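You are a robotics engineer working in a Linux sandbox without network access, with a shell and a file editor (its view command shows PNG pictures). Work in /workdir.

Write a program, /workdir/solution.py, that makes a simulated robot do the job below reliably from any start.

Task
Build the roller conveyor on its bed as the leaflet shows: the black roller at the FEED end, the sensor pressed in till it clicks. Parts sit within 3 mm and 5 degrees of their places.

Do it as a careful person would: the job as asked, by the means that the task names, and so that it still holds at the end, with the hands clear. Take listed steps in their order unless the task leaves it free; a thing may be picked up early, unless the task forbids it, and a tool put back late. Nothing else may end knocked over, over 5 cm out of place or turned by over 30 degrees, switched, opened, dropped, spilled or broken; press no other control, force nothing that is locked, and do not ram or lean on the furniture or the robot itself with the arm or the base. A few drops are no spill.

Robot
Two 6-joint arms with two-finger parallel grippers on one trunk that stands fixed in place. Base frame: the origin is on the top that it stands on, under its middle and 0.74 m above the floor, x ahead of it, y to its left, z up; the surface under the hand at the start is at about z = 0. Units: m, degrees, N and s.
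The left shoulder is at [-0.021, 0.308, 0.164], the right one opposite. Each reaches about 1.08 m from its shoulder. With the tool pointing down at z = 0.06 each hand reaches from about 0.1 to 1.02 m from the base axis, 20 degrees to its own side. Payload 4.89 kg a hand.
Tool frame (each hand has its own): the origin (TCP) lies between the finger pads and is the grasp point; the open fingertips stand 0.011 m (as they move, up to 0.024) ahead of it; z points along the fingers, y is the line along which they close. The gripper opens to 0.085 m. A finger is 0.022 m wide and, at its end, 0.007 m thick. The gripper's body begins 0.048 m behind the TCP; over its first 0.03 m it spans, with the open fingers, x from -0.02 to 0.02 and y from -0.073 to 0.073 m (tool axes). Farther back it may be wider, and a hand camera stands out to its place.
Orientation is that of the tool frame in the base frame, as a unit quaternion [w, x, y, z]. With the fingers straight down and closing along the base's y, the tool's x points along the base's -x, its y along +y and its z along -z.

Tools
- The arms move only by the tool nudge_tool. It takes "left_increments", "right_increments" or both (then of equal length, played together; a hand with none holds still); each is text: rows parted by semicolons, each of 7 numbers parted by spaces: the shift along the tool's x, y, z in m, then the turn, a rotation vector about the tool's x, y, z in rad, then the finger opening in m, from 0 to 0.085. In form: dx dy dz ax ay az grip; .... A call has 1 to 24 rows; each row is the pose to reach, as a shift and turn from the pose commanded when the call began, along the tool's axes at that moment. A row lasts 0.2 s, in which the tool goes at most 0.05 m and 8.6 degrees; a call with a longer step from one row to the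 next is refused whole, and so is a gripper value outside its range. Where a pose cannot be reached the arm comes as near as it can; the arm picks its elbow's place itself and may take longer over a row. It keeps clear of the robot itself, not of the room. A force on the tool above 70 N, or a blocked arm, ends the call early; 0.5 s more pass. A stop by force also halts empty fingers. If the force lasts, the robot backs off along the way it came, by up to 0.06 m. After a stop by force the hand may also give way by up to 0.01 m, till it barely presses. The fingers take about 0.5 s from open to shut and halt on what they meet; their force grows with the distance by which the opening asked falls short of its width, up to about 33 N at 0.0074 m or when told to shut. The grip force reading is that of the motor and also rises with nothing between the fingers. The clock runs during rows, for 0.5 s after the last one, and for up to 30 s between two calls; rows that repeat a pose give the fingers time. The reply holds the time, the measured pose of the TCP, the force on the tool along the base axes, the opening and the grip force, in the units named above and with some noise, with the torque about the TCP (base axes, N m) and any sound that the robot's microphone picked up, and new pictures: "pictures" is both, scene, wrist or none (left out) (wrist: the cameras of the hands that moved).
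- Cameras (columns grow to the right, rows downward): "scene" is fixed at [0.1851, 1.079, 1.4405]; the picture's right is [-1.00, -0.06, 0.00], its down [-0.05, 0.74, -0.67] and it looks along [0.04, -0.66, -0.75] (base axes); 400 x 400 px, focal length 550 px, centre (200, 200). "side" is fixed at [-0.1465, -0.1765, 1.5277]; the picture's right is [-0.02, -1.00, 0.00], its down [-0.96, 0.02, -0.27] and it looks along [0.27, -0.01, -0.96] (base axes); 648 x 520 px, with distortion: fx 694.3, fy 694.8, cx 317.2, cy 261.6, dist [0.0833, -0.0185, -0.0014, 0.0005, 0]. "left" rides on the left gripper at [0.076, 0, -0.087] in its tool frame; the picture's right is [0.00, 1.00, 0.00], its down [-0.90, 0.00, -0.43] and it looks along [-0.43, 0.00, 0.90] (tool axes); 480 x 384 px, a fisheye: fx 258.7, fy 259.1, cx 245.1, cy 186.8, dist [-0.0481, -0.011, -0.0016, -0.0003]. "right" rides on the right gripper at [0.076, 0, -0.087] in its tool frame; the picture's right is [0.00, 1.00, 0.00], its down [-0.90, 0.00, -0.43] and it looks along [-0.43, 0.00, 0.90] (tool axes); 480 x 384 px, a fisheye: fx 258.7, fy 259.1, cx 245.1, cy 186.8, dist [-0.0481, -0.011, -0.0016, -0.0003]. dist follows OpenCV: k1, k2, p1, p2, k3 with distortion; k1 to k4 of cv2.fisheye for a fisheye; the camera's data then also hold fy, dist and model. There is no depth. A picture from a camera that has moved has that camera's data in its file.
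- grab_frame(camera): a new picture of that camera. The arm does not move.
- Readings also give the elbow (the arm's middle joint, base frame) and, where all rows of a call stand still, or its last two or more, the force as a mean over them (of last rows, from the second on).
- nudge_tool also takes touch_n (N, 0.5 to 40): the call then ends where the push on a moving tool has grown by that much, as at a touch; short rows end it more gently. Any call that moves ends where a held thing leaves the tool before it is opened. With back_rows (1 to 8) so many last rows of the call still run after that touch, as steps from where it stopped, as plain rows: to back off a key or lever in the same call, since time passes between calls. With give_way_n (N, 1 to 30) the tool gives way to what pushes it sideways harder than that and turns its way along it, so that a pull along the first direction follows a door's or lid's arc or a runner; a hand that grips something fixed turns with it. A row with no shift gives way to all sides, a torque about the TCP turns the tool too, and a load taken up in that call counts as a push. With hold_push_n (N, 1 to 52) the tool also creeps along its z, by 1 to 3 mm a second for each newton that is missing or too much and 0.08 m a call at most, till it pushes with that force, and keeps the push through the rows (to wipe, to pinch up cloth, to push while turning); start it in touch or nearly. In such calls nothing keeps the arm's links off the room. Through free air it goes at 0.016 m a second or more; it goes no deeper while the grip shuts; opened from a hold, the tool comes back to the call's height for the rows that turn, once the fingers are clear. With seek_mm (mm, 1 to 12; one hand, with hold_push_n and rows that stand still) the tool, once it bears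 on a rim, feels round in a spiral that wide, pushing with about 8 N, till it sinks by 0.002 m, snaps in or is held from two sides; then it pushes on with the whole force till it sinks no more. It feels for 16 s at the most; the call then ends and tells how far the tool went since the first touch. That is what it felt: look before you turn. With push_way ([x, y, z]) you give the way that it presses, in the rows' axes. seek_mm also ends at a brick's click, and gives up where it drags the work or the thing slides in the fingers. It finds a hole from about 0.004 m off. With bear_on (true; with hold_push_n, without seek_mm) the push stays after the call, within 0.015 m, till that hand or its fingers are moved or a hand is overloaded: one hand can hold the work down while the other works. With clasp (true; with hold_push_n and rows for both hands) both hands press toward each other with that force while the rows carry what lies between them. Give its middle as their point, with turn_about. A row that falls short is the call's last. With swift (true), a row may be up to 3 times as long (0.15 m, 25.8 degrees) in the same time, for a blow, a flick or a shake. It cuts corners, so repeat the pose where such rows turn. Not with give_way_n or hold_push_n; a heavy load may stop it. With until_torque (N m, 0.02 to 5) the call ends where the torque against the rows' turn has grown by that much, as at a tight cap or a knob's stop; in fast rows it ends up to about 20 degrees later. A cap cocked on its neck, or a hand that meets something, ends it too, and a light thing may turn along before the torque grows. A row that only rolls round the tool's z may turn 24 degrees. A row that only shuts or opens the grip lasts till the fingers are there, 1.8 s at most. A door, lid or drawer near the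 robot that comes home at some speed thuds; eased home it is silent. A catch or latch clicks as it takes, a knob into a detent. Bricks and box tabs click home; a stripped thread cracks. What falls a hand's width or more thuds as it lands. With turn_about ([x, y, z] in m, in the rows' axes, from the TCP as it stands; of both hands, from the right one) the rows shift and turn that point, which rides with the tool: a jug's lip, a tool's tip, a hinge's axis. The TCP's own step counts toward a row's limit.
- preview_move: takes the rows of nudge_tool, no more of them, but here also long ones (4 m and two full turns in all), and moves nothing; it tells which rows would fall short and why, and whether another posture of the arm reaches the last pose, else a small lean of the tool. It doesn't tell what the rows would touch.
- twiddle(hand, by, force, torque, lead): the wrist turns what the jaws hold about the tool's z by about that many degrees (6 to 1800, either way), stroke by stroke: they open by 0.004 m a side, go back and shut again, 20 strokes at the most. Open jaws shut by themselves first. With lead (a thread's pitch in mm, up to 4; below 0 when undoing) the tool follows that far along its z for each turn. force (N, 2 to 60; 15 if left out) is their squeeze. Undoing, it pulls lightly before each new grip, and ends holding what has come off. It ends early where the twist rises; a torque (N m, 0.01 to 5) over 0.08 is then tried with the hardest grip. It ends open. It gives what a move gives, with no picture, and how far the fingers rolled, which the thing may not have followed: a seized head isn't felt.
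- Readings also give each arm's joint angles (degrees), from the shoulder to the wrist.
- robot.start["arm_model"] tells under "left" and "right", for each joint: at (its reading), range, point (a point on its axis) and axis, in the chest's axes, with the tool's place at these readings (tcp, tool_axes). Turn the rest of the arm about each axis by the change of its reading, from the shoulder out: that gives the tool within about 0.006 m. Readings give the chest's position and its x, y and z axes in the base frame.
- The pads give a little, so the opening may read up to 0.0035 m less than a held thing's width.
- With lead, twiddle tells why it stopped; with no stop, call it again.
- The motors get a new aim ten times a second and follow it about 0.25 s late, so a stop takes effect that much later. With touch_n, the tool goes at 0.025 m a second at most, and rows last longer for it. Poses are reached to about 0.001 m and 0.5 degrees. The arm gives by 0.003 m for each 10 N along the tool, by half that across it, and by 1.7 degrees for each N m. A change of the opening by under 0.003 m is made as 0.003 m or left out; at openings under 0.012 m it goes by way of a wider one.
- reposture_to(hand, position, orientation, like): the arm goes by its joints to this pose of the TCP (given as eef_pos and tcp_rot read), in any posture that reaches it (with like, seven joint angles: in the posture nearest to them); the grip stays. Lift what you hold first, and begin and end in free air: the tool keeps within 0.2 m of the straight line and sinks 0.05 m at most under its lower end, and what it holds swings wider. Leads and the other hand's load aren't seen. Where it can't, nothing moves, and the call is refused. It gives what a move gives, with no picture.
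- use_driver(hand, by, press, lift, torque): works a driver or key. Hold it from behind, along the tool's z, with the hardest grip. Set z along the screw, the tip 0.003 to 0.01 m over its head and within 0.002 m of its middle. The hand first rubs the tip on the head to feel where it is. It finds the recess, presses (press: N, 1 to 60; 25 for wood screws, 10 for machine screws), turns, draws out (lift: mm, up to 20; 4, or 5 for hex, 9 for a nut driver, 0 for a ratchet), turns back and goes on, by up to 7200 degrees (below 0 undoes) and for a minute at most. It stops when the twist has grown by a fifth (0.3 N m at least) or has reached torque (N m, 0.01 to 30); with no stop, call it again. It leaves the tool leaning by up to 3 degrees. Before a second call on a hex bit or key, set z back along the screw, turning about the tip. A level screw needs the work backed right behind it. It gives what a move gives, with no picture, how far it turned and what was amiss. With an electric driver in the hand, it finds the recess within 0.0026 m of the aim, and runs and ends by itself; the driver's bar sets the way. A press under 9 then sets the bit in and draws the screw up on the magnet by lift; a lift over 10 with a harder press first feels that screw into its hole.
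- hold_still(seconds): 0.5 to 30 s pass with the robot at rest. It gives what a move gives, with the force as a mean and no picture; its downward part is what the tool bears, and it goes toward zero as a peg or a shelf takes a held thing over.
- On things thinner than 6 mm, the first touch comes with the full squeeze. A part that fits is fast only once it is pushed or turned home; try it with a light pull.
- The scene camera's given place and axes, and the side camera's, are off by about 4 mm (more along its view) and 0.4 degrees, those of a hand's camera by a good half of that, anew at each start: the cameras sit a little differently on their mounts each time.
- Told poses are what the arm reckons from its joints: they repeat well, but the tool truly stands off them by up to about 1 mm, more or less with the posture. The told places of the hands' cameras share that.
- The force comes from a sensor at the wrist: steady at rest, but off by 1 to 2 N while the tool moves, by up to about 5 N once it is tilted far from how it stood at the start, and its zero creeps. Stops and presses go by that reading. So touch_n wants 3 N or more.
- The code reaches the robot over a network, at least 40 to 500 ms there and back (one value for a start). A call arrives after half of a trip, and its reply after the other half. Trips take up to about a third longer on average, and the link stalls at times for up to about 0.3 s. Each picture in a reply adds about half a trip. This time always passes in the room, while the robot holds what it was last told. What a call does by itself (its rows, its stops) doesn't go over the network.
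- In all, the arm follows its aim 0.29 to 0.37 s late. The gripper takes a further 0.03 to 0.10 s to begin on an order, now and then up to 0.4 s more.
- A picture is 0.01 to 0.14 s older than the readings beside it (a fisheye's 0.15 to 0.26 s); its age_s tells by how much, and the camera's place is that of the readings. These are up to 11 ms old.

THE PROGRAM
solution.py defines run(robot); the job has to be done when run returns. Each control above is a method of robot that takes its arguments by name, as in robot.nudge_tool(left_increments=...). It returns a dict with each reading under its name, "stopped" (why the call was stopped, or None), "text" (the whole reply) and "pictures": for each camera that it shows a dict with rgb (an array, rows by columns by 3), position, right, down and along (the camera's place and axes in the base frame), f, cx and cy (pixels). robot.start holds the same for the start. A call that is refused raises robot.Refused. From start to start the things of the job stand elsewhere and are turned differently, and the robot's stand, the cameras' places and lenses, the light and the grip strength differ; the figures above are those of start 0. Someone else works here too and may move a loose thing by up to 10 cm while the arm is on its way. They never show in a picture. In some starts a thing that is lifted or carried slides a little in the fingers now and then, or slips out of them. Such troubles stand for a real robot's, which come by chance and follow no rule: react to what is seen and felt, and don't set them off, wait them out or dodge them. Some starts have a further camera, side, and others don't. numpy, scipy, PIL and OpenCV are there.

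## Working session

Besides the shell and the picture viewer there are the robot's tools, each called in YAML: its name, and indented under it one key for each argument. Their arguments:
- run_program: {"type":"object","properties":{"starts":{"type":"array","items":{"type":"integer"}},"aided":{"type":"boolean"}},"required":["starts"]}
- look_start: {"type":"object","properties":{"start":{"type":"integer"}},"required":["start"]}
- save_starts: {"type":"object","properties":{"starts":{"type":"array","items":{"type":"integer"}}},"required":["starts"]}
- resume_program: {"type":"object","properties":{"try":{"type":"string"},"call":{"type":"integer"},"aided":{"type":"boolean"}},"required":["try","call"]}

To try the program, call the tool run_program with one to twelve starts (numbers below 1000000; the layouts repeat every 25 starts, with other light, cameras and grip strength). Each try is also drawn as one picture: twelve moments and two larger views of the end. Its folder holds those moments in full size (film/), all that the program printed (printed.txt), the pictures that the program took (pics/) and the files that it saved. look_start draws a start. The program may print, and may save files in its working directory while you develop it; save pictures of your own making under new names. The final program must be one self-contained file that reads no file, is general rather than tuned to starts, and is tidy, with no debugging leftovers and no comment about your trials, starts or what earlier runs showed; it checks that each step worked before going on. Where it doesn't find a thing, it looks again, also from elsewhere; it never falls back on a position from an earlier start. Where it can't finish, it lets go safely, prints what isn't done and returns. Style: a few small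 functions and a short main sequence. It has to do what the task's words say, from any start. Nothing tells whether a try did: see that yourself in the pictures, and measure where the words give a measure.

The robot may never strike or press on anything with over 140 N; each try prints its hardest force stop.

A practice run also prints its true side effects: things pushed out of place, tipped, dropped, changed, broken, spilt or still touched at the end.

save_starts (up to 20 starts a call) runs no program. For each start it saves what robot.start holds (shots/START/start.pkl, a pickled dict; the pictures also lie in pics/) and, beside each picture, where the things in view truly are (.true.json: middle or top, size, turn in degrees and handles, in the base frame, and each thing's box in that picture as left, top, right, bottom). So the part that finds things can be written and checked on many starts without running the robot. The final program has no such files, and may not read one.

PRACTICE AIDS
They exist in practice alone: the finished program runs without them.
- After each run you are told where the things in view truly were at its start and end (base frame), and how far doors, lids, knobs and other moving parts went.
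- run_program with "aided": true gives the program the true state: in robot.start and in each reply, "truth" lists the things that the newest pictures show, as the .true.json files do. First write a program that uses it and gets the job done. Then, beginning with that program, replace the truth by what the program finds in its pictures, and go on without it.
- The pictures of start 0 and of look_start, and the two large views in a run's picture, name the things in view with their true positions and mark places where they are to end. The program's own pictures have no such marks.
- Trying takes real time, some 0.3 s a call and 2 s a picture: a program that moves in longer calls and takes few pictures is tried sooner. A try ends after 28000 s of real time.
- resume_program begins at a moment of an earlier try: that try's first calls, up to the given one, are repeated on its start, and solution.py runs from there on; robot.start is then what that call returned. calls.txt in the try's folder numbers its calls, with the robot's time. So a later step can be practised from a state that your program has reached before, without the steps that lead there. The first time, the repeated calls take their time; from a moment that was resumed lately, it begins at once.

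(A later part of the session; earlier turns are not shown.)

```bash
cd /workdir; cat src/c_arm.py src/d_motion.py
```

```text
from a_geometry import *


# ---------------------------------------------------------------- the arms

UPPER_ARM, FOREARM, SIDE_STEP, WRIST, HAND = 0.425, 0.392, 0.134, 0.1, 0.242
WIDE_OPEN = 0.085
MAST = (rod((-0.005, 0, 0.1), (-0.18, 0, 0.78), 0.03) + rod((0, 0, 0), (0, 0, 0.06), 0.05)
        + blocks((-90, 85, -35, 35, 45, 90), (-260, -50, -110, 110, 780, 960)))
# A posture is: heading, shoulder, elbow, the tool's pitch and side tilt, and its roll.
POSTURE_RANGE = np.radians([[-160, -90, 14, -100, -72, -166], [160, 105, 158, 100, 72, 166]])
LINK_RADII = np.array([0.06, 0.06, 0.05, 0.06, 0.038, 0.04, 0.04, 0.04])
LINK_BEADS = (3, 4, 14, 6, 14, 5, 5, 6)


def fingertip(opening):
    """How far the fingertips stand ahead of the TCP."""
    swing = 0.0376 - (WIDE_OPEN - opening) / 2
    return np.sqrt(0.05715 ** 2 - swing ** 2) - 0.0325


def finger_solids(opening):
    face, tip = opening / 2 / MM, fingertip(opening) / MM
    return blocks(*[span for s in (-1, 1) for span in (
        (-11, 11, s * face, s * (face + 7), tip - 38, tip),
        (-8, 8, s * (face + 7), s * (face + 13.5), tip - 38, tip - 6))])


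def under_fingertips(opening):
    """Where something must lie that stops the open fingers on their way in."""
    face, tip = opening / 2 / MM, fingertip(opening) / MM
    return blocks(*[(-11, 11, s * (face + 5.5), s * (face + 14), tip, tip + 10) for s in (-1, 1)])


def hand_solids(opening):
    """The gripper behind its fingers: linkage, palm, the camera and the box opposite it."""
    face, tip = opening / 2 / MM, fingertip(opening) / MM
    spans = [span for s in (-1, 1) for span in (
        (-19.5, 19.5, s * face, s * (face + 16), -48, tip - 38),
        (-15, 15, s * (face + 16), s * (face + 38), -48, tip - 42),
        (-15, 15, s * 42, s * max(66, face + 34), -92, -34))]
    return blocks(*spans, (-20, 20, -42, 42, -98, -48), (-56, -31, -17, 17, -120, -81),
                  (37, 98, -15, 15, -126, -98), (62, 98, -15, 15, -98, -81))


@functools.cache
def hand_points(opening):
    """Points on the gripper, and the room that each needs."""
    fingers = finger_solids(opening).skin(0.0075)[0]
    body = hand_solids(opening).skin(0.022)[0]
    return np.r_[fingers, body], np.r_[np.zeros(len(fingers)), np.full(len(body), 0.004)]


class Linkage:
    """Kinematics and outline of one arm, kept to its elbow-up, wrist-out postures."""

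    def __init__(self, shoulder):
        self.shoulder = np.array(shoulder)
        self.mirror = np.sign(shoulder[1])
        self.foot = rod(self.shoulder * [1, 1, 0], self.shoulder * [1, 1, 0.2], 0.076)

    def forward(self, postures):
        """Tool poses, and the two ends of each link's capsule."""
        heading, lift, bend, pitch, tilt, roll = np.atleast_2d(postures).T[..., None]
        out = np.cos(heading) * [1, 0, 0] + np.sin(heading) * [0, 1, 0]
        side = self.mirror * np.cross(out, UP)
        upper = np.sin(lift) * out + np.cos(lift) * UP
        fore = np.sin(lift + bend) * out + np.cos(lift + bend) * UP
        ahead = np.cos(pitch) * out - np.sin(pitch) * UP
        z = np.cos(tilt) * self.mirror * np.cross(ahead, side) + np.sin(tilt) * side
        x = -np.cos(roll) * ahead + np.sin(roll) * np.cross(z, ahead)
        root = self.shoulder + 0 * out
        elbow = root + UPPER_ARM * upper
        wrist = elbow + FOREARM * fore
        knuckle = wrist + SIDE_STEP * side
        hub = knuckle + WRIST * ahead
        tools = np.tile(np.eye(4), (len(z), 1, 1))
        tools[:, :3] = np.stack([x, np.cross(z, x), z, hub + HAND * z], -1)
        links = np.array([
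            (root - 0.1 * UP, root + 0.02 * UP),
            (root + 0.038 * side, root + 0.158 * side),
            (root + 0.138 * side, root + 0.138 * side + 0.4 * upper),
            (elbow - 0.012 * side, elbow + 0.147 * side),
            (elbow + 0.007 * side, wrist + 0.007 * side),
            (wrist - 0.013 * side, knuckle - 0.007 * side),
            (knuckle - 0.01 * ahead, hub + 0.01 * ahead),
            (hub - 0.02 * z, hub + 0.12 * z)])
        return tools, links

    def tool(self, posture):
        return self.forward(posture)[0][0]

    def solve(self, tool, strict=True):
        """The posture that puts the tool at a pose; if strict, None where it is out of range."""
        x, z = tool[:3, 0], tool[:3, 2]
        hub = tool[:3, 3] - HAND * z - self.shoulder
        radius = np.hypot(*hub[:2])
        if strict and radius < SIDE_STEP + 0.015:
            return None
        heading = np.arctan2(hub[1], hub[0]) + self.mirror * np.arcsin(min(SIDE_STEP / radius, 1))
        out = np.array([np.cos(heading), np.sin(heading), 0])
        pitch = np.arctan2(-z @ out, -z[2])
        ahead = np.cos(pitch) * out - np.sin(pitch) * UP
        wrist = hub - WRIST * ahead
        reach, height = wrist @ out, wrist[2]
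        cosine = (reach ** 2 + height ** 2 - UPPER_ARM ** 2 - FOREARM ** 2) / (2 * UPPER_ARM * FOREARM)
        bend = np.arccos(np.clip(cosine, -1, 1))
        lift = np.arctan2(reach, height) - np.arctan2(FOREARM * np.sin(bend),
                                                      UPPER_ARM + FOREARM * np.cos(bend))
        tilt = np.arcsin(np.clip(self.mirror * z @ np.cross(out, UP), -1, 1))
        roll = np.arctan2(x @ np.cross(z, ahead), -x @ ahead)
        posture = np.array([heading, lift, bend, pitch, tilt, roll])
        within = np.all((POSTURE_RANGE[0] < posture) & (posture < POSTURE_RANGE[1]))
        return posture if within or not strict else None

    def solids(self, posture, opening):
        tools, links = self.forward(posture)
        return (joined(rod(*ends[:, 0], radius) for ends, radius in zip(links, LINK_RADII))
                + self.foot + (hand_solids(opening) + finger_solids(opening)).at(tools[0]))

    def self_gap(self, links, beads, hand, room):
        """For each posture, the gap from the wrist and hand to the rest of the arm, and to where its shoulder flips."""
        first = sum(LINK_BEADS[:5])
        points = np.concatenate([beads[:, first:], hand], axis=1)
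        room = np.r_[np.repeat(LINK_RADII, LINK_BEADS)[first:], room]
        out = self.mirror * np.cross(UP, unit(links[1, 1] - links[1, 0]))
        reach = np.sum((links[-1, 0] - self.shoulder) * out, axis=1)
        gap = np.minimum((self.foot.distance(points) - room).min(1), reach - 0.05)
        for index in (0, 1, 2, 4):
            skip = sum(LINK_BEADS[5:7]) if index == 4 else 0
            start, end = links[index][:, :, None]
            way, rest = end - start, points[:, skip:] - start
            share = np.clip(np.sum(rest * way, -1) / np.sum(way * way, -1), 0, 1)
            distance = np.linalg.norm(rest - share[..., None] * way, axis=-1)
            gap = np.minimum(gap, (distance - room[skip:]).min(1) - LINK_RADII[index])
        return gap


def link_beads(links):
    """Sphere centres strung along the links, for each posture."""
    return np.concatenate([np.linspace(*ends, count, axis=1) for ends, count in zip(links, LINK_BEADS)], axis=1)
from c_arm import *


LINK_FLOOR = 0.04   # the links stay this high, clear of the parts' holders
ARM_MARGIN = 0.016  # the robot keeps its arms this much farther apart than it keeps an arm from itself


class Slipped(Setback):
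    """The part left the fingers."""


def between(start, goal, count):
    """Poses along the straight way from one pose to another, without the first."""
    step = offset(start, goal)
    return [start @ twist(step * k / count) for k in range(1, count + 1)]


def densify(waypoints):
    """Postures along straight joint moves through the waypoints."""
    legs = [np.linspace(a, b, int(np.abs((b - a) * [1.6, 1.6, 1.2, 0.8, 0.8, 0.4]).max() / 0.035) + 2)[1:]
            for a, b in itertools.pairwise(waypoints)]
    return np.concatenate([waypoints[:1], *legs])


def rows_along(tools, stride=0.04):
    """Poses along a path, spaced for the robot's rows and eased at both ends."""
    errors = np.array([pose_error(a, b) for a, b in itertools.pairwise(tools)])
    clock = np.r_[0, np.cumsum(np.maximum(errors[:, 0] / stride, errors[:, 1] / 7.5) + 1e-6)]
    pace = np.ones(int(np.ceil(clock[-1])) + 2)
    pace[[0, -1]] = 0.5
    rows = []
    for time in np.cumsum(pace) / pace.sum() * clock[-1]:
        k = min(np.searchsorted(clock, time), len(clock) - 1) - 1
        share = (time - clock[k]) / (clock[k + 1] - clock[k])
        rows.append(tools[k] @ twist(offset(tools[k], tools[k + 1]) * share))
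    return rows


class Arm(Linkage):
    """One arm: its readings, its moves and its camera."""

    def __init__(self, robot, side):
        super().__init__(np.add(robot.start["arm_model"][side]["point"][0], robot.start["chest position"]))
        self.robot, self.side = robot, side
        self.other = None
        self.grip = WIDE_OPEN
        self.load, self.held, self.origin = None, 0.0, []
        self.unsure, self.parked = False, None
        self.sounds = []
        self.camera_error = np.eye(4)
        self.white = np.median(robot.start["pictures"][side]["rgb"][40:200, 120:360], axis=(0, 1)) * 1.2
        self.read(robot.start)
        self.mount = inverse(self.pose) @ told_pose(robot.start["pictures"][side])

    def read(self, reply):
        w, x, y, z = reply[self.side + "_tcp_rot"]
        self.pose = shift(*reply[self.side + "_eef_pos"])
        self.pose[:3, :3] = Rotation.from_quat([x, y, z, w]).as_matrix()
        self.opening = reply[self.side + "_grip_width"]
        self.force = np.array(reply[self.side + "_ft_force"])
        self.torque = np.array(reply[self.side + "_wrist_torque"])
        self.sounds += [line for line in reply["text"].split("\n") if line.startswith("heard")]

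    @property
    def posture(self):
        return self.solve(self.pose, strict=False)

    @property
    def lost_load(self):
        return self.load is not None and self.opening < self.held - 0.004

    def body(self, posture=None):
        posture = self.posture if posture is None else posture
        return self.solids(posture, self.opening)

    def rows(self, poses):
        """The poses as the robot's rows; past half a turn the rotation vectors run on without a jump."""
        steps = np.array([offset(self.pose, pose) for pose in poses])
        for last, step in itertools.pairwise(steps[:, 3:]):
            step[:] = min(step, step - 2 * np.pi * unit(step), key=lambda vector: np.linalg.norm(vector - last))
        return {self.side + "_increments": ";".join(" ".join(f"{v:.5f}" for v in (*step, self.grip)) for step in steps)}

    def nudge(self, poses, **guards):
        """One call of the robot; tells why it stopped early, or None."""
        reply = self.robot.nudge_tool(**self.rows(poses), **guards)
        self.read(reply)
        self.other.read(reply)
        if reply["stopped"] and "as was asked" not in reply["stopped"]:  # dev
            log("    STOP", self.side, reply["stopped"][:200], self.pose[:3, 3], self.opening)  # dev
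        for line in reply["text"].split("\n"):  # dev
            if "heard" in line or "leant" in line or "struck" in line or "out of reach" in line:  # dev
                log("    NOTE", line)  # dev
        for arm in self, self.other:
            if arm.lost_load:
                raise Slipped(f"the {arm.load.kind.name} slipped out of the fingers")
        return reply["stopped"]

    def follow(self, poses, **guards):
        """Runs through the poses and settles; tells why it stopped early, or None."""
        poses = [*poses, poses[-1], poses[-1]]
        size = int(np.ceil(len(poses) / np.ceil(len(poses) / 24)))
        for first in range(0, len(poses), size):
            batch = poses[first:first + size]
            stopped = self.nudge(batch, **guards)
            if stopped:
                return stopped
            if pose_error(self.pose, batch[-1])[0] > 0.012:
                return "fell short"
            if first + size < len(poses):
                self.pose = batch[-1]
        return None

    def glide(self, goal, stride=0.025, **guards):
        """A straight move."""
        return self.follow(rows_along([self.pose, goal], stride), **guards)

    def press(self, force, **guards):
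        """Bears straight down with a force."""
        return self.nudge([self.pose] * 8, hold_push_n=force, push_way=(-self.pose[2, :3]).tolist(), **guards)

        self.grip = float(np.clip(opening, 0, WIDE_OPEN))
        self.follow([self.pose] * 2)

    def objection(self, poses):
        """Asks the robot whether it would follow a path from where it stands; tells why not, or None."""
        picks = np.unique(np.linspace(0, len(poses) - 1, 24).round().astype(int))
        try:
            text = self.robot.preview_move(**self.rows([poses[k] for k in picks]))["text"]
        except self.robot.Refused as refusal:
            return str(refusal)
        if "fall short" in text:  # dev
            log("    preview:", text[:160])  # dev
        return text if "fall short" in text else None

    def gaps(self, postures, obstacles, opening, load=None, other=None):
        """For each posture, the gaps to the robot itself, with the other arm's body if given, and to the obstacles."""
        tools, links = self.forward(postures)
        points, room = hand_points(round(opening, 3))
        if load is not None:
            extra, extra_room = load.skin(0.02)
            points, room = np.r_[points, extra], np.r_[room, extra_room]
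        hand = points @ tools[:, :3, :3].transpose(0, 2, 1) + tools[:, None, :3, 3]
        beads, first = link_beads(links), LINK_BEADS[0]
        radii = np.repeat(LINK_RADII, LINK_BEADS)[first:]
        robot = MAST + (other or Solids()).grown(ARM_MARGIN)
        own, free = self.self_gap(links, beads, hand, room), (beads[:, first:, 2] - radii).min(1) - LINK_FLOOR
        for points, room in (beads[:, first:], radii), (hand, room):
            own, free = np.minimum(own, robot.gap(points, room)), np.minimum(free, obstacles.gap(points, room))
        return own, free

    def raised(self, tool, height, way):
        """The posture with the tool drawn along a way until it is at that height, or None."""
        rise = max(height - tool[2, 3], 0) / max(way[2], 0.5)
        return self.solve(shift(*way * rise) @ tool)

    def detours(self, start, end, heights):
        """Lists of postures to pass on the way from one to another, the lowest and plainest first."""
        tools = self.forward([start, end])[0]
        if pose_error(*tools)[0] < 0.09:
            yield []
        ends = [[self.raised(tool, height, way) for height in heights for way in (UP, -tool[:3, 2])] for tool in tools]
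        ends = [[posture for posture in above if posture is not None] for above in ends]
        pairs = sorted(itertools.product(*map(enumerate, ends)), key=lambda pair: pair[0][0] + pair[1][0])
        yield from ([first, last] for (_, first), (_, last) in pairs)
        yield []
        random = np.random.default_rng(0)
        for scale in (0.15, 0.4, 0.8) * 70:
            via = np.clip((start + end) / 2 + random.normal(size=6) * [1, 0.7, 1, 1, 0.7, 2] * scale, *POSTURE_RANGE)
            first, last = ([above[random.integers(len(above))]] if above and random.random() < 0.8 else []
                           for above in ends)
            yield [*first, via, *last]

    def paths(self, start, end, obstacles, opening, load, other):
        """Tool poses along clear ways between two postures; the margin asked for shrinks toward the ends."""
        if start is None or end is None:
            return
        own, free = self.gaps([start, end], obstacles, opening, load, other)
        if own[1] < 0.003 or free[1] < 0.004:
            log("    route: goal blocked", own[1], free[1])  # dev
            return
        heights = np.array([0.18, 0.28])
        if load is not None:
            hanging = max(-(load.shell(0.1) @ tool[2, :3]).min() for tool in self.forward([start, end])[0])
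            heights = np.array([0.075, 0.11, 0.15, 0.25]) + max(hanging, 0.025)
        for vias in self.detours(start, end, heights):
            path = densify([start, *vias, end])
            tools = self.forward(path)[0]
            from_ends = [np.linalg.norm(tools[:, :2, 3] - tools[k, :2, 3], axis=1) * 0.25 - 0.004 for k in (0, -1)]
            needs = [np.minimum(np.minimum(gap[0] + from_ends[0], gap[1] + from_ends[1]), 0.022) for gap in (own, free)]
            if all(np.all(gap >= need[::stride]) for stride in (5, 1) for gap, need in
                   zip(self.gaps(path[::stride], obstacles, opening, load, other), needs)):
                yield list(tools)
        log("    route: none", own, free, np.degrees(start).round(), np.degrees(end).round())  # dev

    def route(self, goal, obstacles, then=()):
        """A clear way to a goal that the robot would follow, and on to the poses in then; or None."""
        paths = self.paths(self.posture, self.solve(goal), obstacles, self.opening,
                           self.load and self.load.solids, self.other.body())
        for tools in itertools.islice(paths, 5):
            objection = self.objection([*rows_along(tools, 0.1), *then])
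            if objection is None:
                return tools
            if "no clear posture" in objection:
                break
        return None

    def travel(self, goal, obstacles, then=()):
        """Goes to a pose round the obstacles; tells whether there was a way."""
        tools = self.route(goal, obstacles, then)
        if tools is None:
            return False
        stopped = self.follow(rows_along([self.pose, *tools[1:]], 0.028 if self.load else 0.04))
        if stopped:
            raise Setback(f"the {self.side} arm stopped on its way: {stopped}")
        return True

    def aimed(self, eye, target, heading=0.0):
        """The tool pose that puts the camera at eye, facing a target, the fingers toward a heading."""
        along = unit(np.subtract(target, eye))
        right = unit(np.cross(turn("z", heading)[:3, 0], along))
        camera = shift(*eye)
        camera[:3, :3] = np.c_[right, np.cross(along, right), along]
        return camera @ inverse(self.mount)


def told_pose(picture):
    pose = shift(*picture["position"])
    pose[:3, :3] = Rotation.from_matrix(np.c_[picture["right"], picture["down"], picture["along"]]).as_matrix()
    return pose
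```

```bash
cd /workdir; cat src/e_vision.py
```

```text
from b_parts import *
from d_motion import *


# ---------------------------------------------------------------- seeing

FIXED = [1e-6] * 6                                 # spreads for a fit that only checks a pose,
LEVEL = (0.0015, 0.0015, 1e-4, 5e-4, 5e-4, 0.005)  # and for one that may shift it a little over the table


def ramp(values, low, high):
    return np.clip((values - low) / (high - low), 0, 1)


class View:
    """A picture from a hand camera, with the pixels that the robot covers marked."""

    def __init__(self, picture, arm, blockers):
        self.arm, self.tool = arm, arm.pose
        self.centre = np.array([picture["cx"], picture["cy"]])
        self.focal = np.array([picture["f"], picture["fy"]])
        self.lens = np.r_[picture["dist"][3::-1], 1]
        self.image = cv2.GaussianBlur(picture["rgb"].astype(np.float32), (0, 0), 0.7)
        self.clear = self.uncovered(blockers)
        self.evidence = {}

    @property
    def pose(self):
        return self.tool @ self.arm.mount @ self.arm.camera_error

    def uncovered(self, blockers):
        height, width = self.image.shape[:2]
        flat = (np.mgrid[1.5:height:4, 1.5:width:4][::-1].reshape(2, -1).T - self.centre) / self.focal
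        table = np.linspace(0, 1.4, 50)
        angle = np.interp(np.hypot(*flat.T), table * np.polyval(self.lens, table ** 2), table)
        rays = np.c_[unit(flat) * np.sin(angle)[:, None], np.cos(angle)] @ self.pose[:3, :3].T
        eye = self.pose[:3, 3]
        ends = eye + rays * (eye[2] - 0.02) / np.maximum(-rays[:, 2:], 0.2)
        apart = [Solids(*solid) for solid in blockers if Solids(*solid).distance(eye) > 0.005]
        clear = (angle < 0.98) & ~joined(apart).hides(eye, ends)
        clear = cv2.erode(np.float32(clear).reshape(height // 4, -1), np.ones((3, 3)))
        return cv2.resize(clear, (width, height), interpolation=cv2.INTER_NEAREST)

    def project(self, points):
        """Pixels of points given in the camera's axes."""
        radius = np.hypot(points[..., 0], points[..., 1]) + 1e-9
        angle = np.minimum(np.arctan2(radius, points[..., 2]), 1.4)
        scale = angle * np.polyval(self.lens, angle ** 2) / radius
        return points[..., :2] * scale[..., None] * self.focal + self.centre

    def pixels(self, points):
        return self.project(apply(inverse(self.pose), points))

    def shows(self, colour):
        """For each pixel, from 0 to 1, how much it looks like a part of that colour."""
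        if colour not in self.evidence:
            image = np.minimum(self.image / self.arm.white, 255 / self.arm.white.max())
            dimness = max(0.78 / np.median(image[self.clear > 0]), 1) if self.clear.any() else 1
            glare = ramp(self.image.max(2), 205, 235)
            self.evidence[colour] = np.float32(colour_evidence(image * dimness, glare, colour))
        return self.evidence[colour]


def sample(image, pixels):
    """Image values at a list or a table of pixels; zero outside."""
    if pixels.size == 0:
        return np.zeros(pixels.shape[:-1] + image.shape[2:])
    values = cv2.remap(image, np.float32(pixels if pixels.ndim == 3 else pixels[None]), None, cv2.INTER_LINEAR)
    return values if pixels.ndim == 3 else values[0]


# A colour's hue, the range round that and its least saturation: as a rule, and in glare.
HUES = {"blue": ((229, 14, 0.3), (224, 19, 0.2)), "yellow": ((49, 7, 0.4), (53, 11, 0.15)),
        "orange": ((19, 7, 0.48), (23, 11, 0.46)), "red": ((0, 7, 0.3), (0, 7, 0.2))}


def colour_evidence(image, glare, colour):
    hue, saturation, value = cv2.split(cv2.cvtColor(np.float32(image), cv2.COLOR_RGB2HSV))
    if colour in HUES:
        middle, width, palest = (usual + glare * (glaring - usual) for usual, glaring in zip(*HUES[colour]))
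        off = np.abs((hue - middle + 180) % 360 - 180)
        return ramp(off, width + 4, width) * ramp(saturation, palest, palest + 0.12)
    grey = ramp(saturation, 0.35, 0.15)
    return {"black": ramp(value, 0.6, 0.35) * ramp(saturation, 0.45, 0.25),
            "vivid": cv2.dilate(ramp(saturation, 0.56, 0.62), np.ones((7, 7))),
            "silver": grey * ramp(np.log(value + 0.01), -1.0, 0.7),
            "white": grey * ramp(np.log(value + 0.01), -0.4, 0.5),
            "ink": ramp(np.log(image.min(2) + 0.01), 0, -1.4)}[colour]


def find_edges(view, pixels, normals, reach, shiny):
    """How far along each normal the likeliest edge lies, and its contrast.

    On a shiny part hue counts most, and a faint step in brightness nearly as much as the edge of a highlight.
    """
    steps = np.arange(-reach - 1.5, reach + 1.51, 0.5)
    profile = sample(view.image, pixels[:, None] + steps[:, None] * normals[:, None])
    change = (profile[:, 2:] - profile[:, :-2]) / np.sqrt(profile[:, 1:-1].sum(2, keepdims=True) + 30)
    slope = contrast = np.linalg.norm(change, axis=2)
    if shiny:
        grey, hue = 3 ** 0.5 * np.abs(change.mean(2)), 2.5 * 3 ** 0.5 * change.std(2)
        slope, contrast = np.hypot(hue, grey), np.hypot(hue, 0.6 * np.tanh(2.5 * grey))
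    before, peak, after = slope[:, :-2], slope[:, 1:-1], slope[:, 2:]
    steps, contrast = steps[2:-2], contrast[:, 1:-1] * (peak >= before) * (peak > after)
    best = np.arange(len(pixels)), np.argmax(np.minimum(contrast, 1.5) * np.exp(-(steps / reach) ** 2), axis=1)
    bend = np.minimum(before[best] - 2 * peak[best] + after[best], -1e-6)
    return steps[best[1]] + np.clip(0.25 * (before[best] - after[best]) / bend, -0.5, 0.5), contrast[best]


def visible_edges(kind, view, in_camera, screens):
    """The edge points of a part that a view shows, and the piece of edge that each stands for."""
    eye = inverse(in_camera)[:3, 3]
    points, ways = kind.outline(eye)
    seen = sample(view.clear, view.project(apply(in_camera, points))) > 0.99
    seen &= np.abs(np.sum(unit(points - eye) * unit(ways), axis=1)) < 0.97
    points, ways = points[seen], ways[seen]
    screens = screens.at(inverse(view.pose @ in_camera)) + kind.solids + (kind.marks or Solids())
    seen = ~screens.hides(eye, points)
    return points[seen], ways[seen]


def fit_edges(kind, views, in_camera, spread, screens=Solids(), reaches=(6, 4, 3, 2, 1.5, 1.5)):
    """Finds the parameters for which in_camera(parameters, view) lays the part's edges on the pictures'.

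    The parameters start at zero, give or take the spread. Returns them; the share of edges found, in which
    the few across a long part count as much as the many along it; and the pixels of edge found, less those missed.
    """
    state, spread, shiny = np.zeros(len(spread)), np.asarray(spread), kind is SILVER_ROLLER
    for stage, reach in enumerate(reaches):
        if stage % 3 == 0:
            edges = [visible_edges(kind, view, in_camera(state, view), screens) for view in views]
        rows = []
        for view, (points, ways) in zip(views, edges):
            if len(points) > 5:
                pose = in_camera(state, view)
                pixels = view.project(apply(pose, points))
                tangents = (view.project(apply(pose, points + ways * 0.05)) - pixels) / 0.05
                normals = unit(tangents)[:, ::-1] * [1, -1]
                moved = np.array([apply(in_camera(state + step, view), points) for step in np.diag(spread) * 0.01])
                rows.append((np.sum((view.project(moved) - pixels) * normals, axis=2).T * 100,
                             *find_edges(view, pixels, normals, reach, shiny),
                             np.abs(unit(ways)[:, 0]) < 0.5, np.linalg.norm(tangents, axis=1)))
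        if sum(len(row[0]) for row in rows) < 20:
            return state, 0.0, 0.0
        slopes, misses, contrasts, across, lengths = map(np.concatenate, zip(*rows))
        step = np.zeros(len(state))
        for _ in range(4):
            weights = ramp(contrasts, 0.15, 0.8) / (1 + ((misses - slopes @ step) / (0.3 * reach)) ** 2) / reach ** 2
            step = np.linalg.solve(slopes.T * weights @ slopes + np.eye(len(state)),
                                   slopes.T * weights @ misses - state / spread)
        state = state + step * spread
    misses, sharp = np.abs(misses - slopes @ step), ramp(contrasts, 0.15, 0.45)
    found = (misses < 1) * sharp
    shares = [(found[group].sum() + found.mean()) / (group.sum() + 1) for group in (across, ~across)]
    fit_edges.last = misses, sharp, contrasts, lengths, across  # dev
    return state, np.sqrt(np.prod(shares)), lengths @ (sharp / (1 + (misses / 0.7) ** 2) - 0.3)


@dataclass(eq=False)
class Thing:
    """A part, or a fixture, where it was last seen."""
    kind: Kind
    pose: np.ndarray
    support: float = 0.0            # the share of its edges that the pictures bore out
    views: list = field(default_factory=list)
    evidence: float = 0.0           # and how many pixels of edge speak for it
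    flat: bool = False              # whether it is known to lie flat on the table

    @property
    def solids(self):
        return (self.kind.solids + (self.kind.marks or Solids())).at(self.pose)

    @property
    def middle(self):
        return apply(self.pose, self.kind.core.mean(0))

    @property
    def lowest(self):
        return apply(self.pose, self.kind.core)[:, 2].min() - 1.5 * MM

    @property
    def footing(self):
        """The holder that it must be lying on, if it is off the table."""
        return blocks((-60, 60, -60, 60, -10, min(self.lowest, HOLDER_HEIGHT) / MM - 1)).at(shift(*self.middle[:2]))


class Group:
    """Things that are fitted together, as one rigid part."""
    marks = None

    def __init__(self, things):
        self.things = things
        self.solids = joined(thing.solids for thing in things)
        self.core = np.array([thing.middle for thing in things])

    def outline(self, eye):
        lines = [(thing.pose, *thing.kind.outline(apply(inverse(thing.pose), eye))) for thing in self.things]
        return (np.concatenate([apply(pose, points) for pose, points, _ in lines]),
                np.concatenate([ways @ pose[:3, :3].T for pose, _, ways in lines]))


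def plan_view(views, colour, points):
    """A colour's evidence on a level grid, averaged over the views that see each point."""
    total, weights = np.full(points.shape[:2], 0.002), np.full(points.shape[:2], 0.01)
    for view in views:
        pixels, eye = view.pixels(points), view.pose[:3, 3]
        seen, evidence = sample(view.clear, pixels), sample(view.shows(colour), pixels)
        if colour in GREYS:
            seen *= 1 - sample(view.shows("vivid"), pixels)
            disc = cv2.getStructuringElement(cv2.MORPH_ELLIPSE, (13, 13))
            evidence = np.clip(3 * cv2.morphologyEx(np.maximum(evidence, seen < 0.9), cv2.MORPH_TOPHAT, disc), 0, 1)
        weight = seen * (eye[2] / np.linalg.norm(points - eye, axis=2)) ** 4 / eye[2]
        total += weight * evidence
        weights += weight
    return np.float32(total / weights)


def candidates(kind, views, area, lifts):
    """Guesses within an area (x0, x1, y0, y1), so high off the table, where templates match; the best first."""
    y, x = np.mgrid[area[2]:area[3]:CELL, area[0]:area[1]:CELL]
    found = []
    for (rest, templates), lift in itertools.product(kind.templates, lifts):
        plans = {height: plan_view(views, kind.colour, np.stack([x, y, np.full_like(x, height + lift)], -1))
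                 for height in templates}
        size = len(next(iter(templates.values())))
        symmetric = all(np.allclose(t, t[::-1, ::-1], atol=1e-5) for t in templates.values())
        yaws = np.arange(-110, -69, 4) if kind is LEAFLET else np.arange(0, 180 if symmetric else 360, 270 / size)
        best, best_yaw = np.zeros(x.shape, np.float32), np.zeros(x.shape)
        for yaw in yaws:
            spin = cv2.getRotationMatrix2D((size // 2, size // 2), -yaw, 1)
            match = sum(cv2.filter2D(plans[height], -1, cv2.warpAffine(template, spin, (size, size)),
                                     borderType=cv2.BORDER_REPLICATE) for height, template in templates.items())
            best_yaw[match > best] = yaw
            best = np.maximum(best, match)
        peaks = (best == cv2.dilate(best, np.ones((11, 11)))) & (best > 0.08)
        found += [Thing(kind, shift(x[k], y[k], lift) @ turn("z", best_yaw[k]) @ rest, best[k])
                  for k in zip(*np.nonzero(peaks))]
    for guess in sorted(found, key=lambda guess: -guess.support):
        guess.views = nearest_views(views, guess.middle, 8)
        yield guess


def refit(thing, views, screens=Solids(), spread=(0.005, 0.005, 0.003, 0.04, 0.04, 0.08), **options):
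    """The thing with its pose fitted to the views."""
    pivot = shift(*thing.middle)
    rest = inverse(pivot) @ thing.pose
    state, support, evidence = fit_edges(
        thing.kind, views, lambda state, view: inverse(view.pose) @ pivot @ twist(state) @ rest,
        np.where([0, 0, *[thing.flat] * 3, 0], 1e-6, spread), screens, **options)
    return Thing(thing.kind, pivot @ twist(state) @ rest, support, views, evidence, thing.flat)


def in_sight(thing, view, screens):
    """The pixels of those points on a thing that a view shows."""
    points = apply(thing.pose, thing.kind.core)
    pixels = view.pixels(points)
    return pixels[(sample(view.clear, pixels) > 0.99) & ~screens.hides(view.pose[:3, 3], points)]


def colour_share(thing, views, screens=Solids()):
    """How much of the thing's visible surface has its colour."""
    values = np.concatenate([sample(view.shows(thing.kind.colour), in_sight(thing, view, screens)) for view in views]
                            or [[]])
    return values.sum() / (len(values) + 5)


def credit(thing, parts, screens):
    """From 0 to 1, how far a fit can be trusted: two views must show the thing, and not the parts it would hide."""
    sizes = sorted([0, 0] + [len(in_sight(thing, view, screens)) for view in thing.views])
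    near, against = [part for part in parts if part.solids.distance(thing.middle) < 0.08], 0
    if near:
        behind = refit(Thing(Group(near), np.eye(4)), thing.views, spread=LEVEL, reaches=(4, 2, 1.5))
        bare, covered = (refit(behind, thing.views, cover, FIXED, reaches=(1.5,)).evidence
                         for cover in (Solids(), thing.solids.grown(0.0015)))
        against = max(bare - covered, 0)
    return (ramp(sizes[-2] / len(thing.kind.core), -0.3, 0.45).clip(0.6)
            * ramp(thing.evidence - against, 0, 0.6 * abs(thing.evidence) + 15))


def nearest_views(views, point, count):
    """The closest views that have a clear sight of the point's surroundings."""
    around = point + 0.03 * np.array([[0, 0, 0], [1, 0, 0], [-1, 0, 0], [0, 1, 0], [0, -1, 0]])
    views = [view for view in views if sample(view.clear, view.pixels(around)).mean() > 0.3]
    return sorted(views, key=lambda view: np.linalg.norm(view.pose[:3, 3] - point))[:count]


def looks_bare(views, spot):
    """Whether the table round a spot is all of one colour."""
    patches = (sample(view.image, view.pixels(spot + level_grid(0.05, 0))) for view in nearest_views(views, spot, 4))
    return any(np.log(patch + 10).std(axis=(0, 1)).max() < 0.06 for patch in patches)


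def fit_askew(guess, views, screens):
    """The best fit of a thing that may lean on something, from starts that are tilted along it and across it."""
    points = apply(guess.pose, guess.kind.core) - guess.middle
    along = np.linalg.svd(points[:, :2], full_matrices=False)[2][0]
    axes = shift(*guess.middle) @ turn("z", np.degrees(np.arctan2(along[1], along[0])))
    starts = [axes @ turn("y", pitch) @ turn("x", roll) @ inverse(axes) @ guess.pose
              for pitch in (0, -8, 8, -18, 18) for roll in ((0, -22, 22) if guess.kind.edges[0].size else (0,))]
    fits = [refit(Thing(guess.kind, pose), views, screens, (0.008, 0.008, 0.008, 0.1, 0.1, 0.1),
                  reaches=(12, 9, 7, 5, 3, 2, 1.5)) for pose in starts]
    return max(fits, key=lambda fit: fit.support + colour_share(fit, views, screens) / 2 - 10 * max(-fit.lowest, 0))


def sunk_in(solids, thing):
    """How much of a thing lies inside some solids."""
    return np.mean(solids.distance(apply(thing.pose, thing.kind.core)) < 0)


def is_new(thing, known, kin):
    """Whether it lies outside the known solids, and not in each view right in front of a part of its kind."""
    points = apply(thing.pose, thing.kind.core)
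    eyes = [view.pose[:3, 3] for view in thing.views]
    return sunk_in(known, thing) < 0.15 and any(kin.hides(eye, eye + 3 * (points - eye)).mean() < 0.7 for eye in eyes)


def is_borne(thing, props, slack):
    """Whether it lies as low as on a holder, or else on one of the props, give or take a slack."""
    under = apply(thing.pose, thing.kind.core) - 0.005 * UP
    return thing.lowest < HOLDER_HEIGHT + slack or props.distance(under).min() < slack


def find(kind, count, views, area, parts=(), barred=Solids(), fallen=False, hunches=()):
    """Up to so many things of a kind, the surest first, apart from some known parts and barred solids.

    Fallen things may lie askew, and on those parts. Hunches are further guesses to try.
    """
    props, kin = joined(part.solids for part in parts), joined(part.solids for part in parts if part.kind is kind)
    known, found, things = props + barred, [], []

    def possible(thing, slack):
        return is_borne(thing, props, slack) and is_new(thing, known, kin.grown(MM))

    def guesses(lifts, spare):
        return itertools.islice((guess for guess in candidates(kind, views, area, lifts) if possible(guess, 0.012)),
                                count * len(kind.templates) + spare)

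    fits = [(guess, refit(guess, guess.views, known)) for guess in guesses([0], 4)]
    fits += [(guess, refit(guess, views, known, reaches=(9, 6, 4, 3, 2, 1.5))) for guess in hunches]
    if fallen:
        fits += [(guess, fit_askew(guess, guess.views, known)) for guess in guesses(np.arange(0, 0.08, 0.013), 6)]
    for guess, thing in fits:
        share = colour_share(thing, thing.views, known)
        if thing.support > kind.least_support and share > kind.least_share and possible(thing, 0.003):
            thing.support *= 1 if kind.marks or kind.colour in HUES else credit(thing, parts, known)
            found.append((thing.support + (guess.support if kind.colour in GREYS else share), thing))
    for _, thing in sorted(found, key=lambda entry: -entry[0]):
        if thing.support > kind.least_support and not sunk_in(joined(other.solids for other in things), thing):
            things.append(thing)
    return things[:count]
```

```bash
cd /workdir; cat src/f_cell.py src/g_plan.py
```

```text
from e_vision import *


# ---------------------------------------------------------------- the workplace

KIT = {FRAME: 2, RAIL: 2, END_STOP: 1, ARCH: 1, BLACK_ROLLER: 1, SILVER_ROLLER: 5, SENSOR: 1}
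ON_BARE_TABLE = RAIL, SENSOR
TABLE = blocks((-1000, 1500, -1500, 1500, -100, 0))
WALLS = blocks((410, 900, -1500, 1500, 0, 2000), (-1000, 900, -1200, -730, 0, 2000))
UNSEEN_ROOM = blocks((-500, 900, -1000, 1200, -50, 50), (560, 700, -600, 400, 0, 220),
                     (680, 900, -1000, 1200, 0, 1500), (-500, 900, -900, -640, 0, 1500))
TENT = blocks((-210, 210, 0, 300, -40, 0)).at(SHEET) + blocks((-210, 210, 120, 195, 0, 230))
HOME = 0.3
PARKS = {HOME: 0, 0.7: 0.2, 1.2: 0.3, 2.0: 0.6, -0.5: 1.5}  # headings for an idle arm, and their costs
STATIONS = (0.45, 0.38), (0.52, 0.33), (0.42, 0.42)


class Cell:
    """The two arms, their pictures, and where everything was last seen."""

    def __init__(self, robot):
        self.robot = robot
        self.arms = left, right = Arm(robot, "left"), Arm(robot, "right")
        left.other, right.other = right, left
        self.views, self.loose, self.placed = [], [], []
        self.bed = self.leaflet = None
        self.bare_spots = []
        self.fallen = set()  # the kinds of which a part may lie askew
        self.random = np.random.default_rng(0)
        self.start_afresh()

    def start_afresh(self):
        """Forgets the transfers tried, the places where a part proved not to be, and what the fingers ran into."""
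        self.tried, self.refuted, self.bumps = [], Solids(), Solids()

    def parts(self, *but):
        """The bed and all parts that are known."""
        return [thing for thing in [self.bed, *self.loose, *self.placed] if thing not in but]

    def tent(self):
        return TENT.at(self.leaflet.pose)

    def things(self, *but):
        """The solids of everything on the table."""
        return self.tent() + joined(part.solids for part in self.parts(*but))

    def obstacles(self, *but, floor=0.0):
        if self.leaflet is None:
            return UNSEEN_ROOM
        room = TABLE.grown(floor) + WALLS.at(shift(*self.bed.pose[:2, 3])) + self.bumps
        return room + self.tent().grown(0.003) + joined(part.solids for part in self.parts(*but))

    def go(self, arm, goal, then=()):
        """Travels to a pose, well above the parts' low wooden holders; tells whether there was a way."""
        held = arm.other.load.solids.at(arm.other.pose) if arm.other.load else Solids()
        return arm.travel(goal, self.obstacles(floor=HOLDER_HEIGHT) + held, then)

    def snap(self, arm):
        picture = self.robot.grab_frame(camera=arm.side)["pictures"][arm.side]
        return View(picture, arm, (arm.body() + arm.other.body() + MAST).grown(0.001))

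    def heard(self, *words):
        return any(word in sound for word in words for arm in self.arms for sound in arm.sounds)

    def settle(self, part):
        """Counts a part as placed; once all of its kind are, any that still seem loose were mistaken."""
        self.placed.append(part)
        if sum(other.kind is part.kind for other in self.placed) == KIT[part.kind]:
            self.loose = [other for other in self.loose if other.kind is not part.kind]

    def note(self, parts):
        """Adds newly seen parts to the loose ones, as far as any of their kind are missing; returns those."""
        for part in parts:
            if sum(other.kind is part.kind for other in self.loose + self.placed) < KIT[part.kind]:
                self.loose.append(part)
        return [part for part in parts if part in self.loose]

    def free_spots(self, part):
        """A few bare spots of the table for a part: roomy ones, near it and the bed."""
        spots = np.reshape(self.bare_spots, (-1, 3))
        room = self.things(part).distance(spots) - part.kind.length / 2
        costs = (np.linalg.norm(spots - part.middle, axis=1) - 10 * np.minimum(room, 0.08)
                 + 2 * np.linalg.norm(spots - self.bed.middle - [0.1, 0, 0], axis=1))
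        return [spots[k] for k in np.argsort(costs) if room[k] > 0.03][:5]

    def parks(self, arm):
        """The headings at which there is room to park an arm, each with its body there."""
        postures = [park_posture(arm, heading) for heading in PARKS]
        free = arm.gaps(postures, self.obstacles(), WIDE_OPEN)[1]
        return {heading: arm.body(posture) for heading, posture, gap in zip(PARKS, postures, free) if gap > 0.01}

    def park(self, arm, heading=HOME):
        """Takes an arm up and out of the way; tells whether there was a way."""
        goal, arm.parked = arm.tool(park_posture(arm, heading)), heading
        return pose_error(arm.pose, goal)[0] < 0.01 or self.go(arm, goal)

    def survey(self, height, ahead):
        """Takes pictures of the whole table, from two stations for each arm."""
        inner, outer = sorted(self.arms, key=lambda arm: abs(arm.pose[1, 3]))
        for arm, y in (outer, 0.48), (inner, 0.16), (inner, 0.48), (outer, 0.16):
            for reach in 0.21, -0.09:
                if self.go(arm, arm.aimed((ahead, y * arm.mirror, height), (ahead + reach, y * arm.mirror, 0))):
                    self.views.append(self.snap(arm))

    def calibrate(self, arm):
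        """Measures how the camera really sits on its mount, and its white, from several rolls over the bed."""
        self.park(arm.other)
        posture = arm.solve(shift(*self.bed.pose[:2, 3], 0.19) @ turn("y", 180), strict=False)
        for roll in -2.3, -0.8, 0.8, 2.3:
            if self.go(arm, arm.tool([*posture[:5], roll])):
                self.views.append(self.snap(arm))
        views = [view for view in self.views if view.arm is arm]
        bed = shift(*self.bed.pose[:2, 3]) @ turn("z", heading_of(self.bed.pose))
        state, support, _ = fit_edges(
            BED, views, lambda state, view: inverse(view.tool @ arm.mount @ twist(state[6:])) @ bed @ twist(state[:6]),
            [0.01, 0.01, 1e-6, 1e-6, 1e-6, 0.05, 0.003, 0.003, 0.004, 0.005, 0.005, 0.005],
            reaches=(8, 6, 4, 3, 2, 1.5, 1.5, 1.5))
        if support < 0.5:
            raise Setback(f"the {arm.side} camera cannot be checked on the bed")
        arm.camera_error, self.bed.pose = twist(state[6:]), bed @ twist(state[:6])
        bare = apply(self.bed.pose, np.linspace((-0.06, 0, 0.012), (0.06, 0, 0.012), 30))
        arm.white = np.median([sample(view.image, view.pixels(bare)) for view in views[-3:]], axis=(0, 1))
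        for view in views:
            view.evidence.clear()

    def explore(self):
        """Finds the bed, the leaflet and the parts."""
        for arm in self.arms:
            arm.glide(shift(z=max(0.36 - arm.pose[2, 3], 0.001)) @ arm.pose)
        for station in STATIONS:
            self.survey(*station)
            beds = find(BED, 1, self.views, (0.05, 0.6, -0.6, 0.6))
            leaflets = find(LEAFLET, 1, self.views, (0.25, 0.8, -0.7, 0.7))
            if beds and leaflets:
                self.bed, self.leaflet = beds[0], leaflets[0]
                break
        else:
            raise Setback("the bed and the leaflet are not in sight")
        self.loose = find(ARCH, 1, self.views, self.table_area())
        for arm in sorted(self.arms, key=lambda arm: abs(arm.pose[1, 3])):
            self.calibrate(arm)
        self.loose, self.leaflet = [], refit(self.leaflet, nearest_views(self.views, self.leaflet.middle, 16))
        fixtures = self.tent().grown(0.01) + self.bed.solids.grown(0.015)
        for kind, count in KIT.items():
            self.loose += find(kind, count, self.views, self.table_area(), self.loose, fixtures)
        spots = self.bed.middle * [1, 1, 0] + np.mgrid[-0.08:0.25:0.08, -0.56:0.6:0.08, 0:1].reshape(3, -1).T
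        self.bare_spots = ([part.middle for part in self.loose if part.kind in ON_BARE_TABLE]
                           + [spot for spot in spots if looks_bare(self.views, spot)])

    def table_area(self, spot=(0, 0), reach=2.0):
        """The bounds (x0, x1, y0, y1) of the table, as far as it is within reach of a spot."""
        x, y = self.bed.pose[:2, 3]
        return (*np.clip([spot[0] - reach, spot[0] + reach], x - 0.36, x + 0.42),
                *np.clip([spot[1] - reach, spot[1] + reach], y - 0.72, y + 0.72))

    def aims(self, arm, point, distance):
        """The tool poses, each with its posture, from which an arm can see a point without touching anything."""
        aims = [shift(*point) @ turn("z", yaw) @ turn(axis, tilt) @ turn("y", 180) @ shift(-0.03, 0, -distance)
                for yaw in range(0, 360, 45) for axis, tilt in
                (("y", 0), ("y", -25), ("y", 20), ("x", 30), ("x", -30), ("y", -45), ("x", 55), ("x", -55))]
        aims = [(aim, arm.solve(aim)) for aim in aims if arm.solve(aim) is not None]
        if not aims:
            return []
        if not arm.other.load:
            self.park(arm.other)
        own, free = arm.gaps([posture for _, posture in aims], self.obstacles(), arm.opening, other=arm.other.body())
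        blockers = arm.other.body() + arm.foot + MAST + self.things().grown(-0.004).above(point[2] + 0.03)
        return [(aim, posture) for (aim, posture), gap in zip(aims, np.minimum(own, free))
                if gap > 0.02 and not blockers.hides((aim @ arm.mount)[:3, 3], point[None])[0]]

    def look_at(self, point, count=2, distance=0.13, along=UP, facing=None):
        """Pictures of a point by a free hand: from one of the directions facing it, or else well apart across a line."""
        def cost(arm, aim, posture):
            eye = (aim @ arm.mount)[:3, 3]
            worth = min([np.linalg.norm(np.cross(eye - view.pose[:3, 3], along)) for view in views] + [0.12])
            if facing is not None:
                worth = 0.5 * np.max(facing @ unit(eye - point))
            return (lean(aim) / 35) ** 2 + np.abs(posture - arm.posture).max() / 4 - worth / 0.04

        views = []
        for arm in sorted(self.arms, key=lambda arm: abs(np.linalg.norm(arm.shoulder - point) - 0.42)):
            aims = self.aims(arm, point, distance) if len(views) < count and not arm.load else []
            for _ in range(min(len(aims), 5)):
                aims.sort(key=lambda entry: cost(arm, *entry))
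                if len(views) < count and self.go(arm, aims.pop(0)[0]):
                    views.append(self.snap(arm))
        return views


def park_posture(arm, heading):
    return np.array([heading * arm.mirror, -0.25, 1.6, 0, 0, 0])
from f_cell import *


# ---------------------------------------------------------------- choosing a grasp

STANDOFF = 0.045
HEADROOM = 0.012
LIFT = 0.006    # more headroom after a pick
SLIDE = 0.025   # and over a seat, as a part may have slid in the fingers
STEEPEST = 62   # degrees that the fingers may lean at a pick
AS_IT_IS = [np.eye(4)]


@dataclass
class Transfer:
    """How one arm takes a part from one place to another."""
    arm: Arm
    grasp: np.ndarray    # the tool in the part's axes
    twin: np.ndarray     # the part in its new place's axes
    start: np.ndarray    # the tool where it takes the part
    end: np.ndarray      # and where it leaves it
    width: float
    depth: float         # of the fingertips, past the point that they pinch
    opening: float       # of the fingers, on the way in
    release: float       # and on the way out
    park: float          # the heading of the other arm meanwhile

    def resembles(self, other):
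        distance, angle = pose_error(self.start, other.start)
        return self.arm is other.arm and distance < 0.012 and angle < 20 and pose_error(self.end, other.end)[1] < 50


def rolled_up(part):
    """The turns about a roller's own axis at which it may be taken; for other parts, no turn."""
    if part.kind.solids is not ROLLER_SHAPE:
        return AS_IT_IS
    upright = np.degrees(np.arctan2(-part.pose[2, 1], part.pose[2, 2]))
    return [turn("x", upright + roll) for roll in (0, -15, 15, -30, 30, -45, 45)]


def strain(posture):
    """A cost for a far-turned wrist, and for an elbow that is stretched or folded."""
    return abs(posture[5]) / 8 + abs(posture[2] - 2) ** 2 / 2


def clearance(arm, tool, rise, obstacles, width):
    """The widest safe opening at a tool pose, the postures on the ways in and out, and a cost; or None."""
    tools = [tool, tool @ shift(z=-0.015), tool @ shift(z=-STANDOFF), shift(z=rise / 2) @ tool, shift(z=rise) @ tool]
    postures = [arm.solve(pose) for pose in tools]
    if any(posture is None for posture in postures):
        return None
    for spare, need in (0.022, 0.002), (0.012, 0.002), (0.007, 0.001), (0.0045, -0.0005):
        opening = min(width + spare, WIDE_OPEN)
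        own, free = arm.gaps(postures, obstacles, opening)
        if own.min() < -0.01 or free.min() < -0.012:
            return None
        if own.min() > 0.006 and free[:3].min() > need:
            return opening, postures, 0.4 * ramp(free[:3].min(), 0.003, 0)
    return None


def crowding(own):
    """A cost for coming so near the robot itself that it may refuse."""
    return 3 * ramp(own.min(), 0.028, 0.012)


def parking(arm, postures, opening, parks):
    """A cost, and the heading at which the other arm stands clearest of some postures."""
    costs = {None: np.inf}
    for park, body in parks.items():
        own = arm.gaps(postures, Solids(), opening, other=body)[0]
        costs[park] = PARKS[park] + crowding(own) if own.min() > 0.006 else np.inf
        if crowding(own) == 0:
            break
    return min(costs.values()), min(costs, key=costs.get)


def transfers(cell, part, place, twins, arms):
    """The workable ways to carry a part to a place, about the best first."""
    options = []
    for (cost, grasp, *pinch), roll in itertools.product(part.kind.grasps, rolled_up(part)):
        start = part.pose @ roll @ grasp
        for arm in arms if lean(start) < STEEPEST else ():
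            first = arm.solve(start)
            for twin in twins if first is not None else ():
                end = place @ twin @ grasp
                last = arm.solve(end) if lean(end) < 92 else None
                if last is not None:
                    effort = cost + lean(start) / 25 + lean(end) / 35 + strain(first) + strain(last)
                    options.append((effort, arm, roll @ grasp, twin @ inverse(roll), start, end, *pinch))
    around, rise, ready = cell.obstacles(part), part.kind.entry + HEADROOM, []
    at_start, parks = around + part.solids + part.footing, {arm: cell.parks(arm.other) for arm in arms}
    for cost, arm, grasp, twin, start, end, width, depth in sorted(options, key=lambda option: option[0]):
        while ready and ready[0][0] < cost:
            yield ready.pop(0)[1]
        take = clearance(arm, start, rise, at_start, width)
        leave = take and clearance(arm, end, rise, around + part.kind.solids.at(place @ twin), width)
        risk, park = parking(arm, take[1] + leave[1], take[0], parks[arm]) if leave else (np.inf, None)
        if risk < np.inf:
            transfer = Transfer(arm, grasp, twin, start, end, width, depth, take[0], leave[0], park)
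            bisect.insort(ready, (cost + take[2] + leave[2] + risk, transfer), key=lambda entry: entry[0])
    yield from (transfer for _, transfer in ready)


def passable(cell, part, transfer):
    """Whether the part, once lifted, has a clear way to above its new place."""
    arm, rise = transfer.arm, part.kind.entry + HEADROOM
    return any(arm.paths(arm.solve(shift(z=rise + LIFT) @ transfer.start),
                         arm.solve(shift(z=rise + SLIDE) @ transfer.end),
                         cell.obstacles(part, floor=HOLDER_HEIGHT), transfer.width,
                         part.kind.solids.at(inverse(transfer.grasp)),
                         arm.other.body(park_posture(arm.other, transfer.park))))


def unlike(transfers, known, count):
    """Up to so many transfers that resemble none of the known ones, to which they are added."""
    for transfer in itertools.islice((new for new in transfers if not any(map(new.resembles, known))), count):
        known.append(transfer)
        yield transfer


def ways(cell, part, place, tried):
    """The transfers to a place that differ from those tried, and for which the way is clear."""
    options = unlike(transfers(cell, part, place, part.kind.twins, cell.arms), tried, 16)
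    return (transfer for transfer in options if passable(cell, part, transfer))


def can_be_gripped(cell, part):
    around = cell.obstacles(part) + part.solids + part.footing
    holds = ((part.pose @ roll @ grasp, width) for _, grasp, width, _ in part.kind.grasps for roll in rolled_up(part))
    return any(lean(tool) < STEEPEST and clearance(arm, tool, part.kind.entry + HEADROOM, around, width)
               for tool, width in holds for arm in cell.arms)


def stands(cell, part, rests):
    """The poses in which a part could be put down on the bare table."""
    spots = cell.free_spots(part) if can_be_gripped(cell, part) else []
    for (rest, _), yaw, spot in itertools.product(rests, (180, 135, 225, 90, 270, 45, 315, 0), spots):
        turned = Thing(part.kind, turn("z", yaw) @ rest)
        yield shift(*(spot - turned.middle)[:2], -turned.lowest) @ turned.pose


def stopovers(cell, part, seat):
    """Those of its stands from which a part can go to its seat."""
    return (stand for stand in stands(cell, part, part.kind.rests[::-1])
            if any(ways(cell, Thing(part.kind, stand), seat, [])))


def meeting(cell, kind, give, take):
    """A pose in the air, low and if possible not over the bed, at which two hands can both hold a part; or None."""
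    options = []
    for yaw, roll in itertools.product(range(0, 360, 30), (-60, -40, -20, 20, 40, 60)):
        tilted = turn("z", yaw) @ turn("x", roll)
        if max(lean(tilted @ give.grasp), lean(tilted @ take.grasp)) < 75:
            for spot in itertools.product((0.2, 0.28, 0.36, 0.44), np.linspace(-0.3, 0.3, 7), (0.11, 0.17, 0.24)):
                pose = shift(*spot) @ tilted
                postures = [hold.arm.solve(pose @ hold.grasp @ shift(z=-back))
                            for hold in (give, take) for back in (0, STANDOFF)]
                if all(posture is not None for posture in postures):
                    over_bed = ramp(cell.bed.solids.distance(np.array(spot) * [1, 1, 0]), 0.12, 0)
                    options.append((sum(map(strain, postures)) / 2 + 12 * spot[2] + 2 * over_bed, pose, postures))
    obstacles = cell.obstacles(floor=HOLDER_HEIGHT)
    for _, pose, postures in sorted(options, key=lambda option: option[0]):
        gaps = (hold.arm.gaps(mine, obstacles, hold.opening, other=other.arm.solids(theirs, other.opening))
                for hold, mine, other, theirs in ((give, postures[:2], take, postures[2]),
                                                  (take, postures[2:], give, postures[0])))
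        if (obstacles + MAST).distance(apply(pose, kind.core)).min() > 0.035 and all(np.min(gap) > 0.02 for gap in gaps):
            return pose
    return None


def handovers(cell, part, seat):
    """For a long part that lies the wrong way up: one hand's grasp, the other's, and where they meet."""
    kind = part.kind
    for giver in sorted(cell.arms, key=lambda arm: abs(np.linalg.norm(arm.shoulder - part.middle) - 0.42)):
        takes = [take for twin in kind.twins
                 for take in unlike(transfers(cell, Thing(kind, seat @ twin), seat, [twin], [giver.other]), [], 12)]
        for give in unlike(transfers(cell, part, part.pose, AS_IT_IS, [giver]), cell.tried, 4):
            hand = (hand_solids(give.opening) + finger_solids(give.opening)).at(give.grasp)
            apart = [take for take in takes
                     if hand.distance(apply(take.grasp, hand_points(take.opening)[0])).min() > ARM_MARGIN + 0.028]
            for take in sorted(apart, key=lambda take: abs(take.grasp[0, 3]) / 0.04 + lean(take.grasp) / 20)[:3]:
                pose = meeting(cell, kind, give, take)
                if pose is not None:
                    yield give, take, pose
                    break
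```

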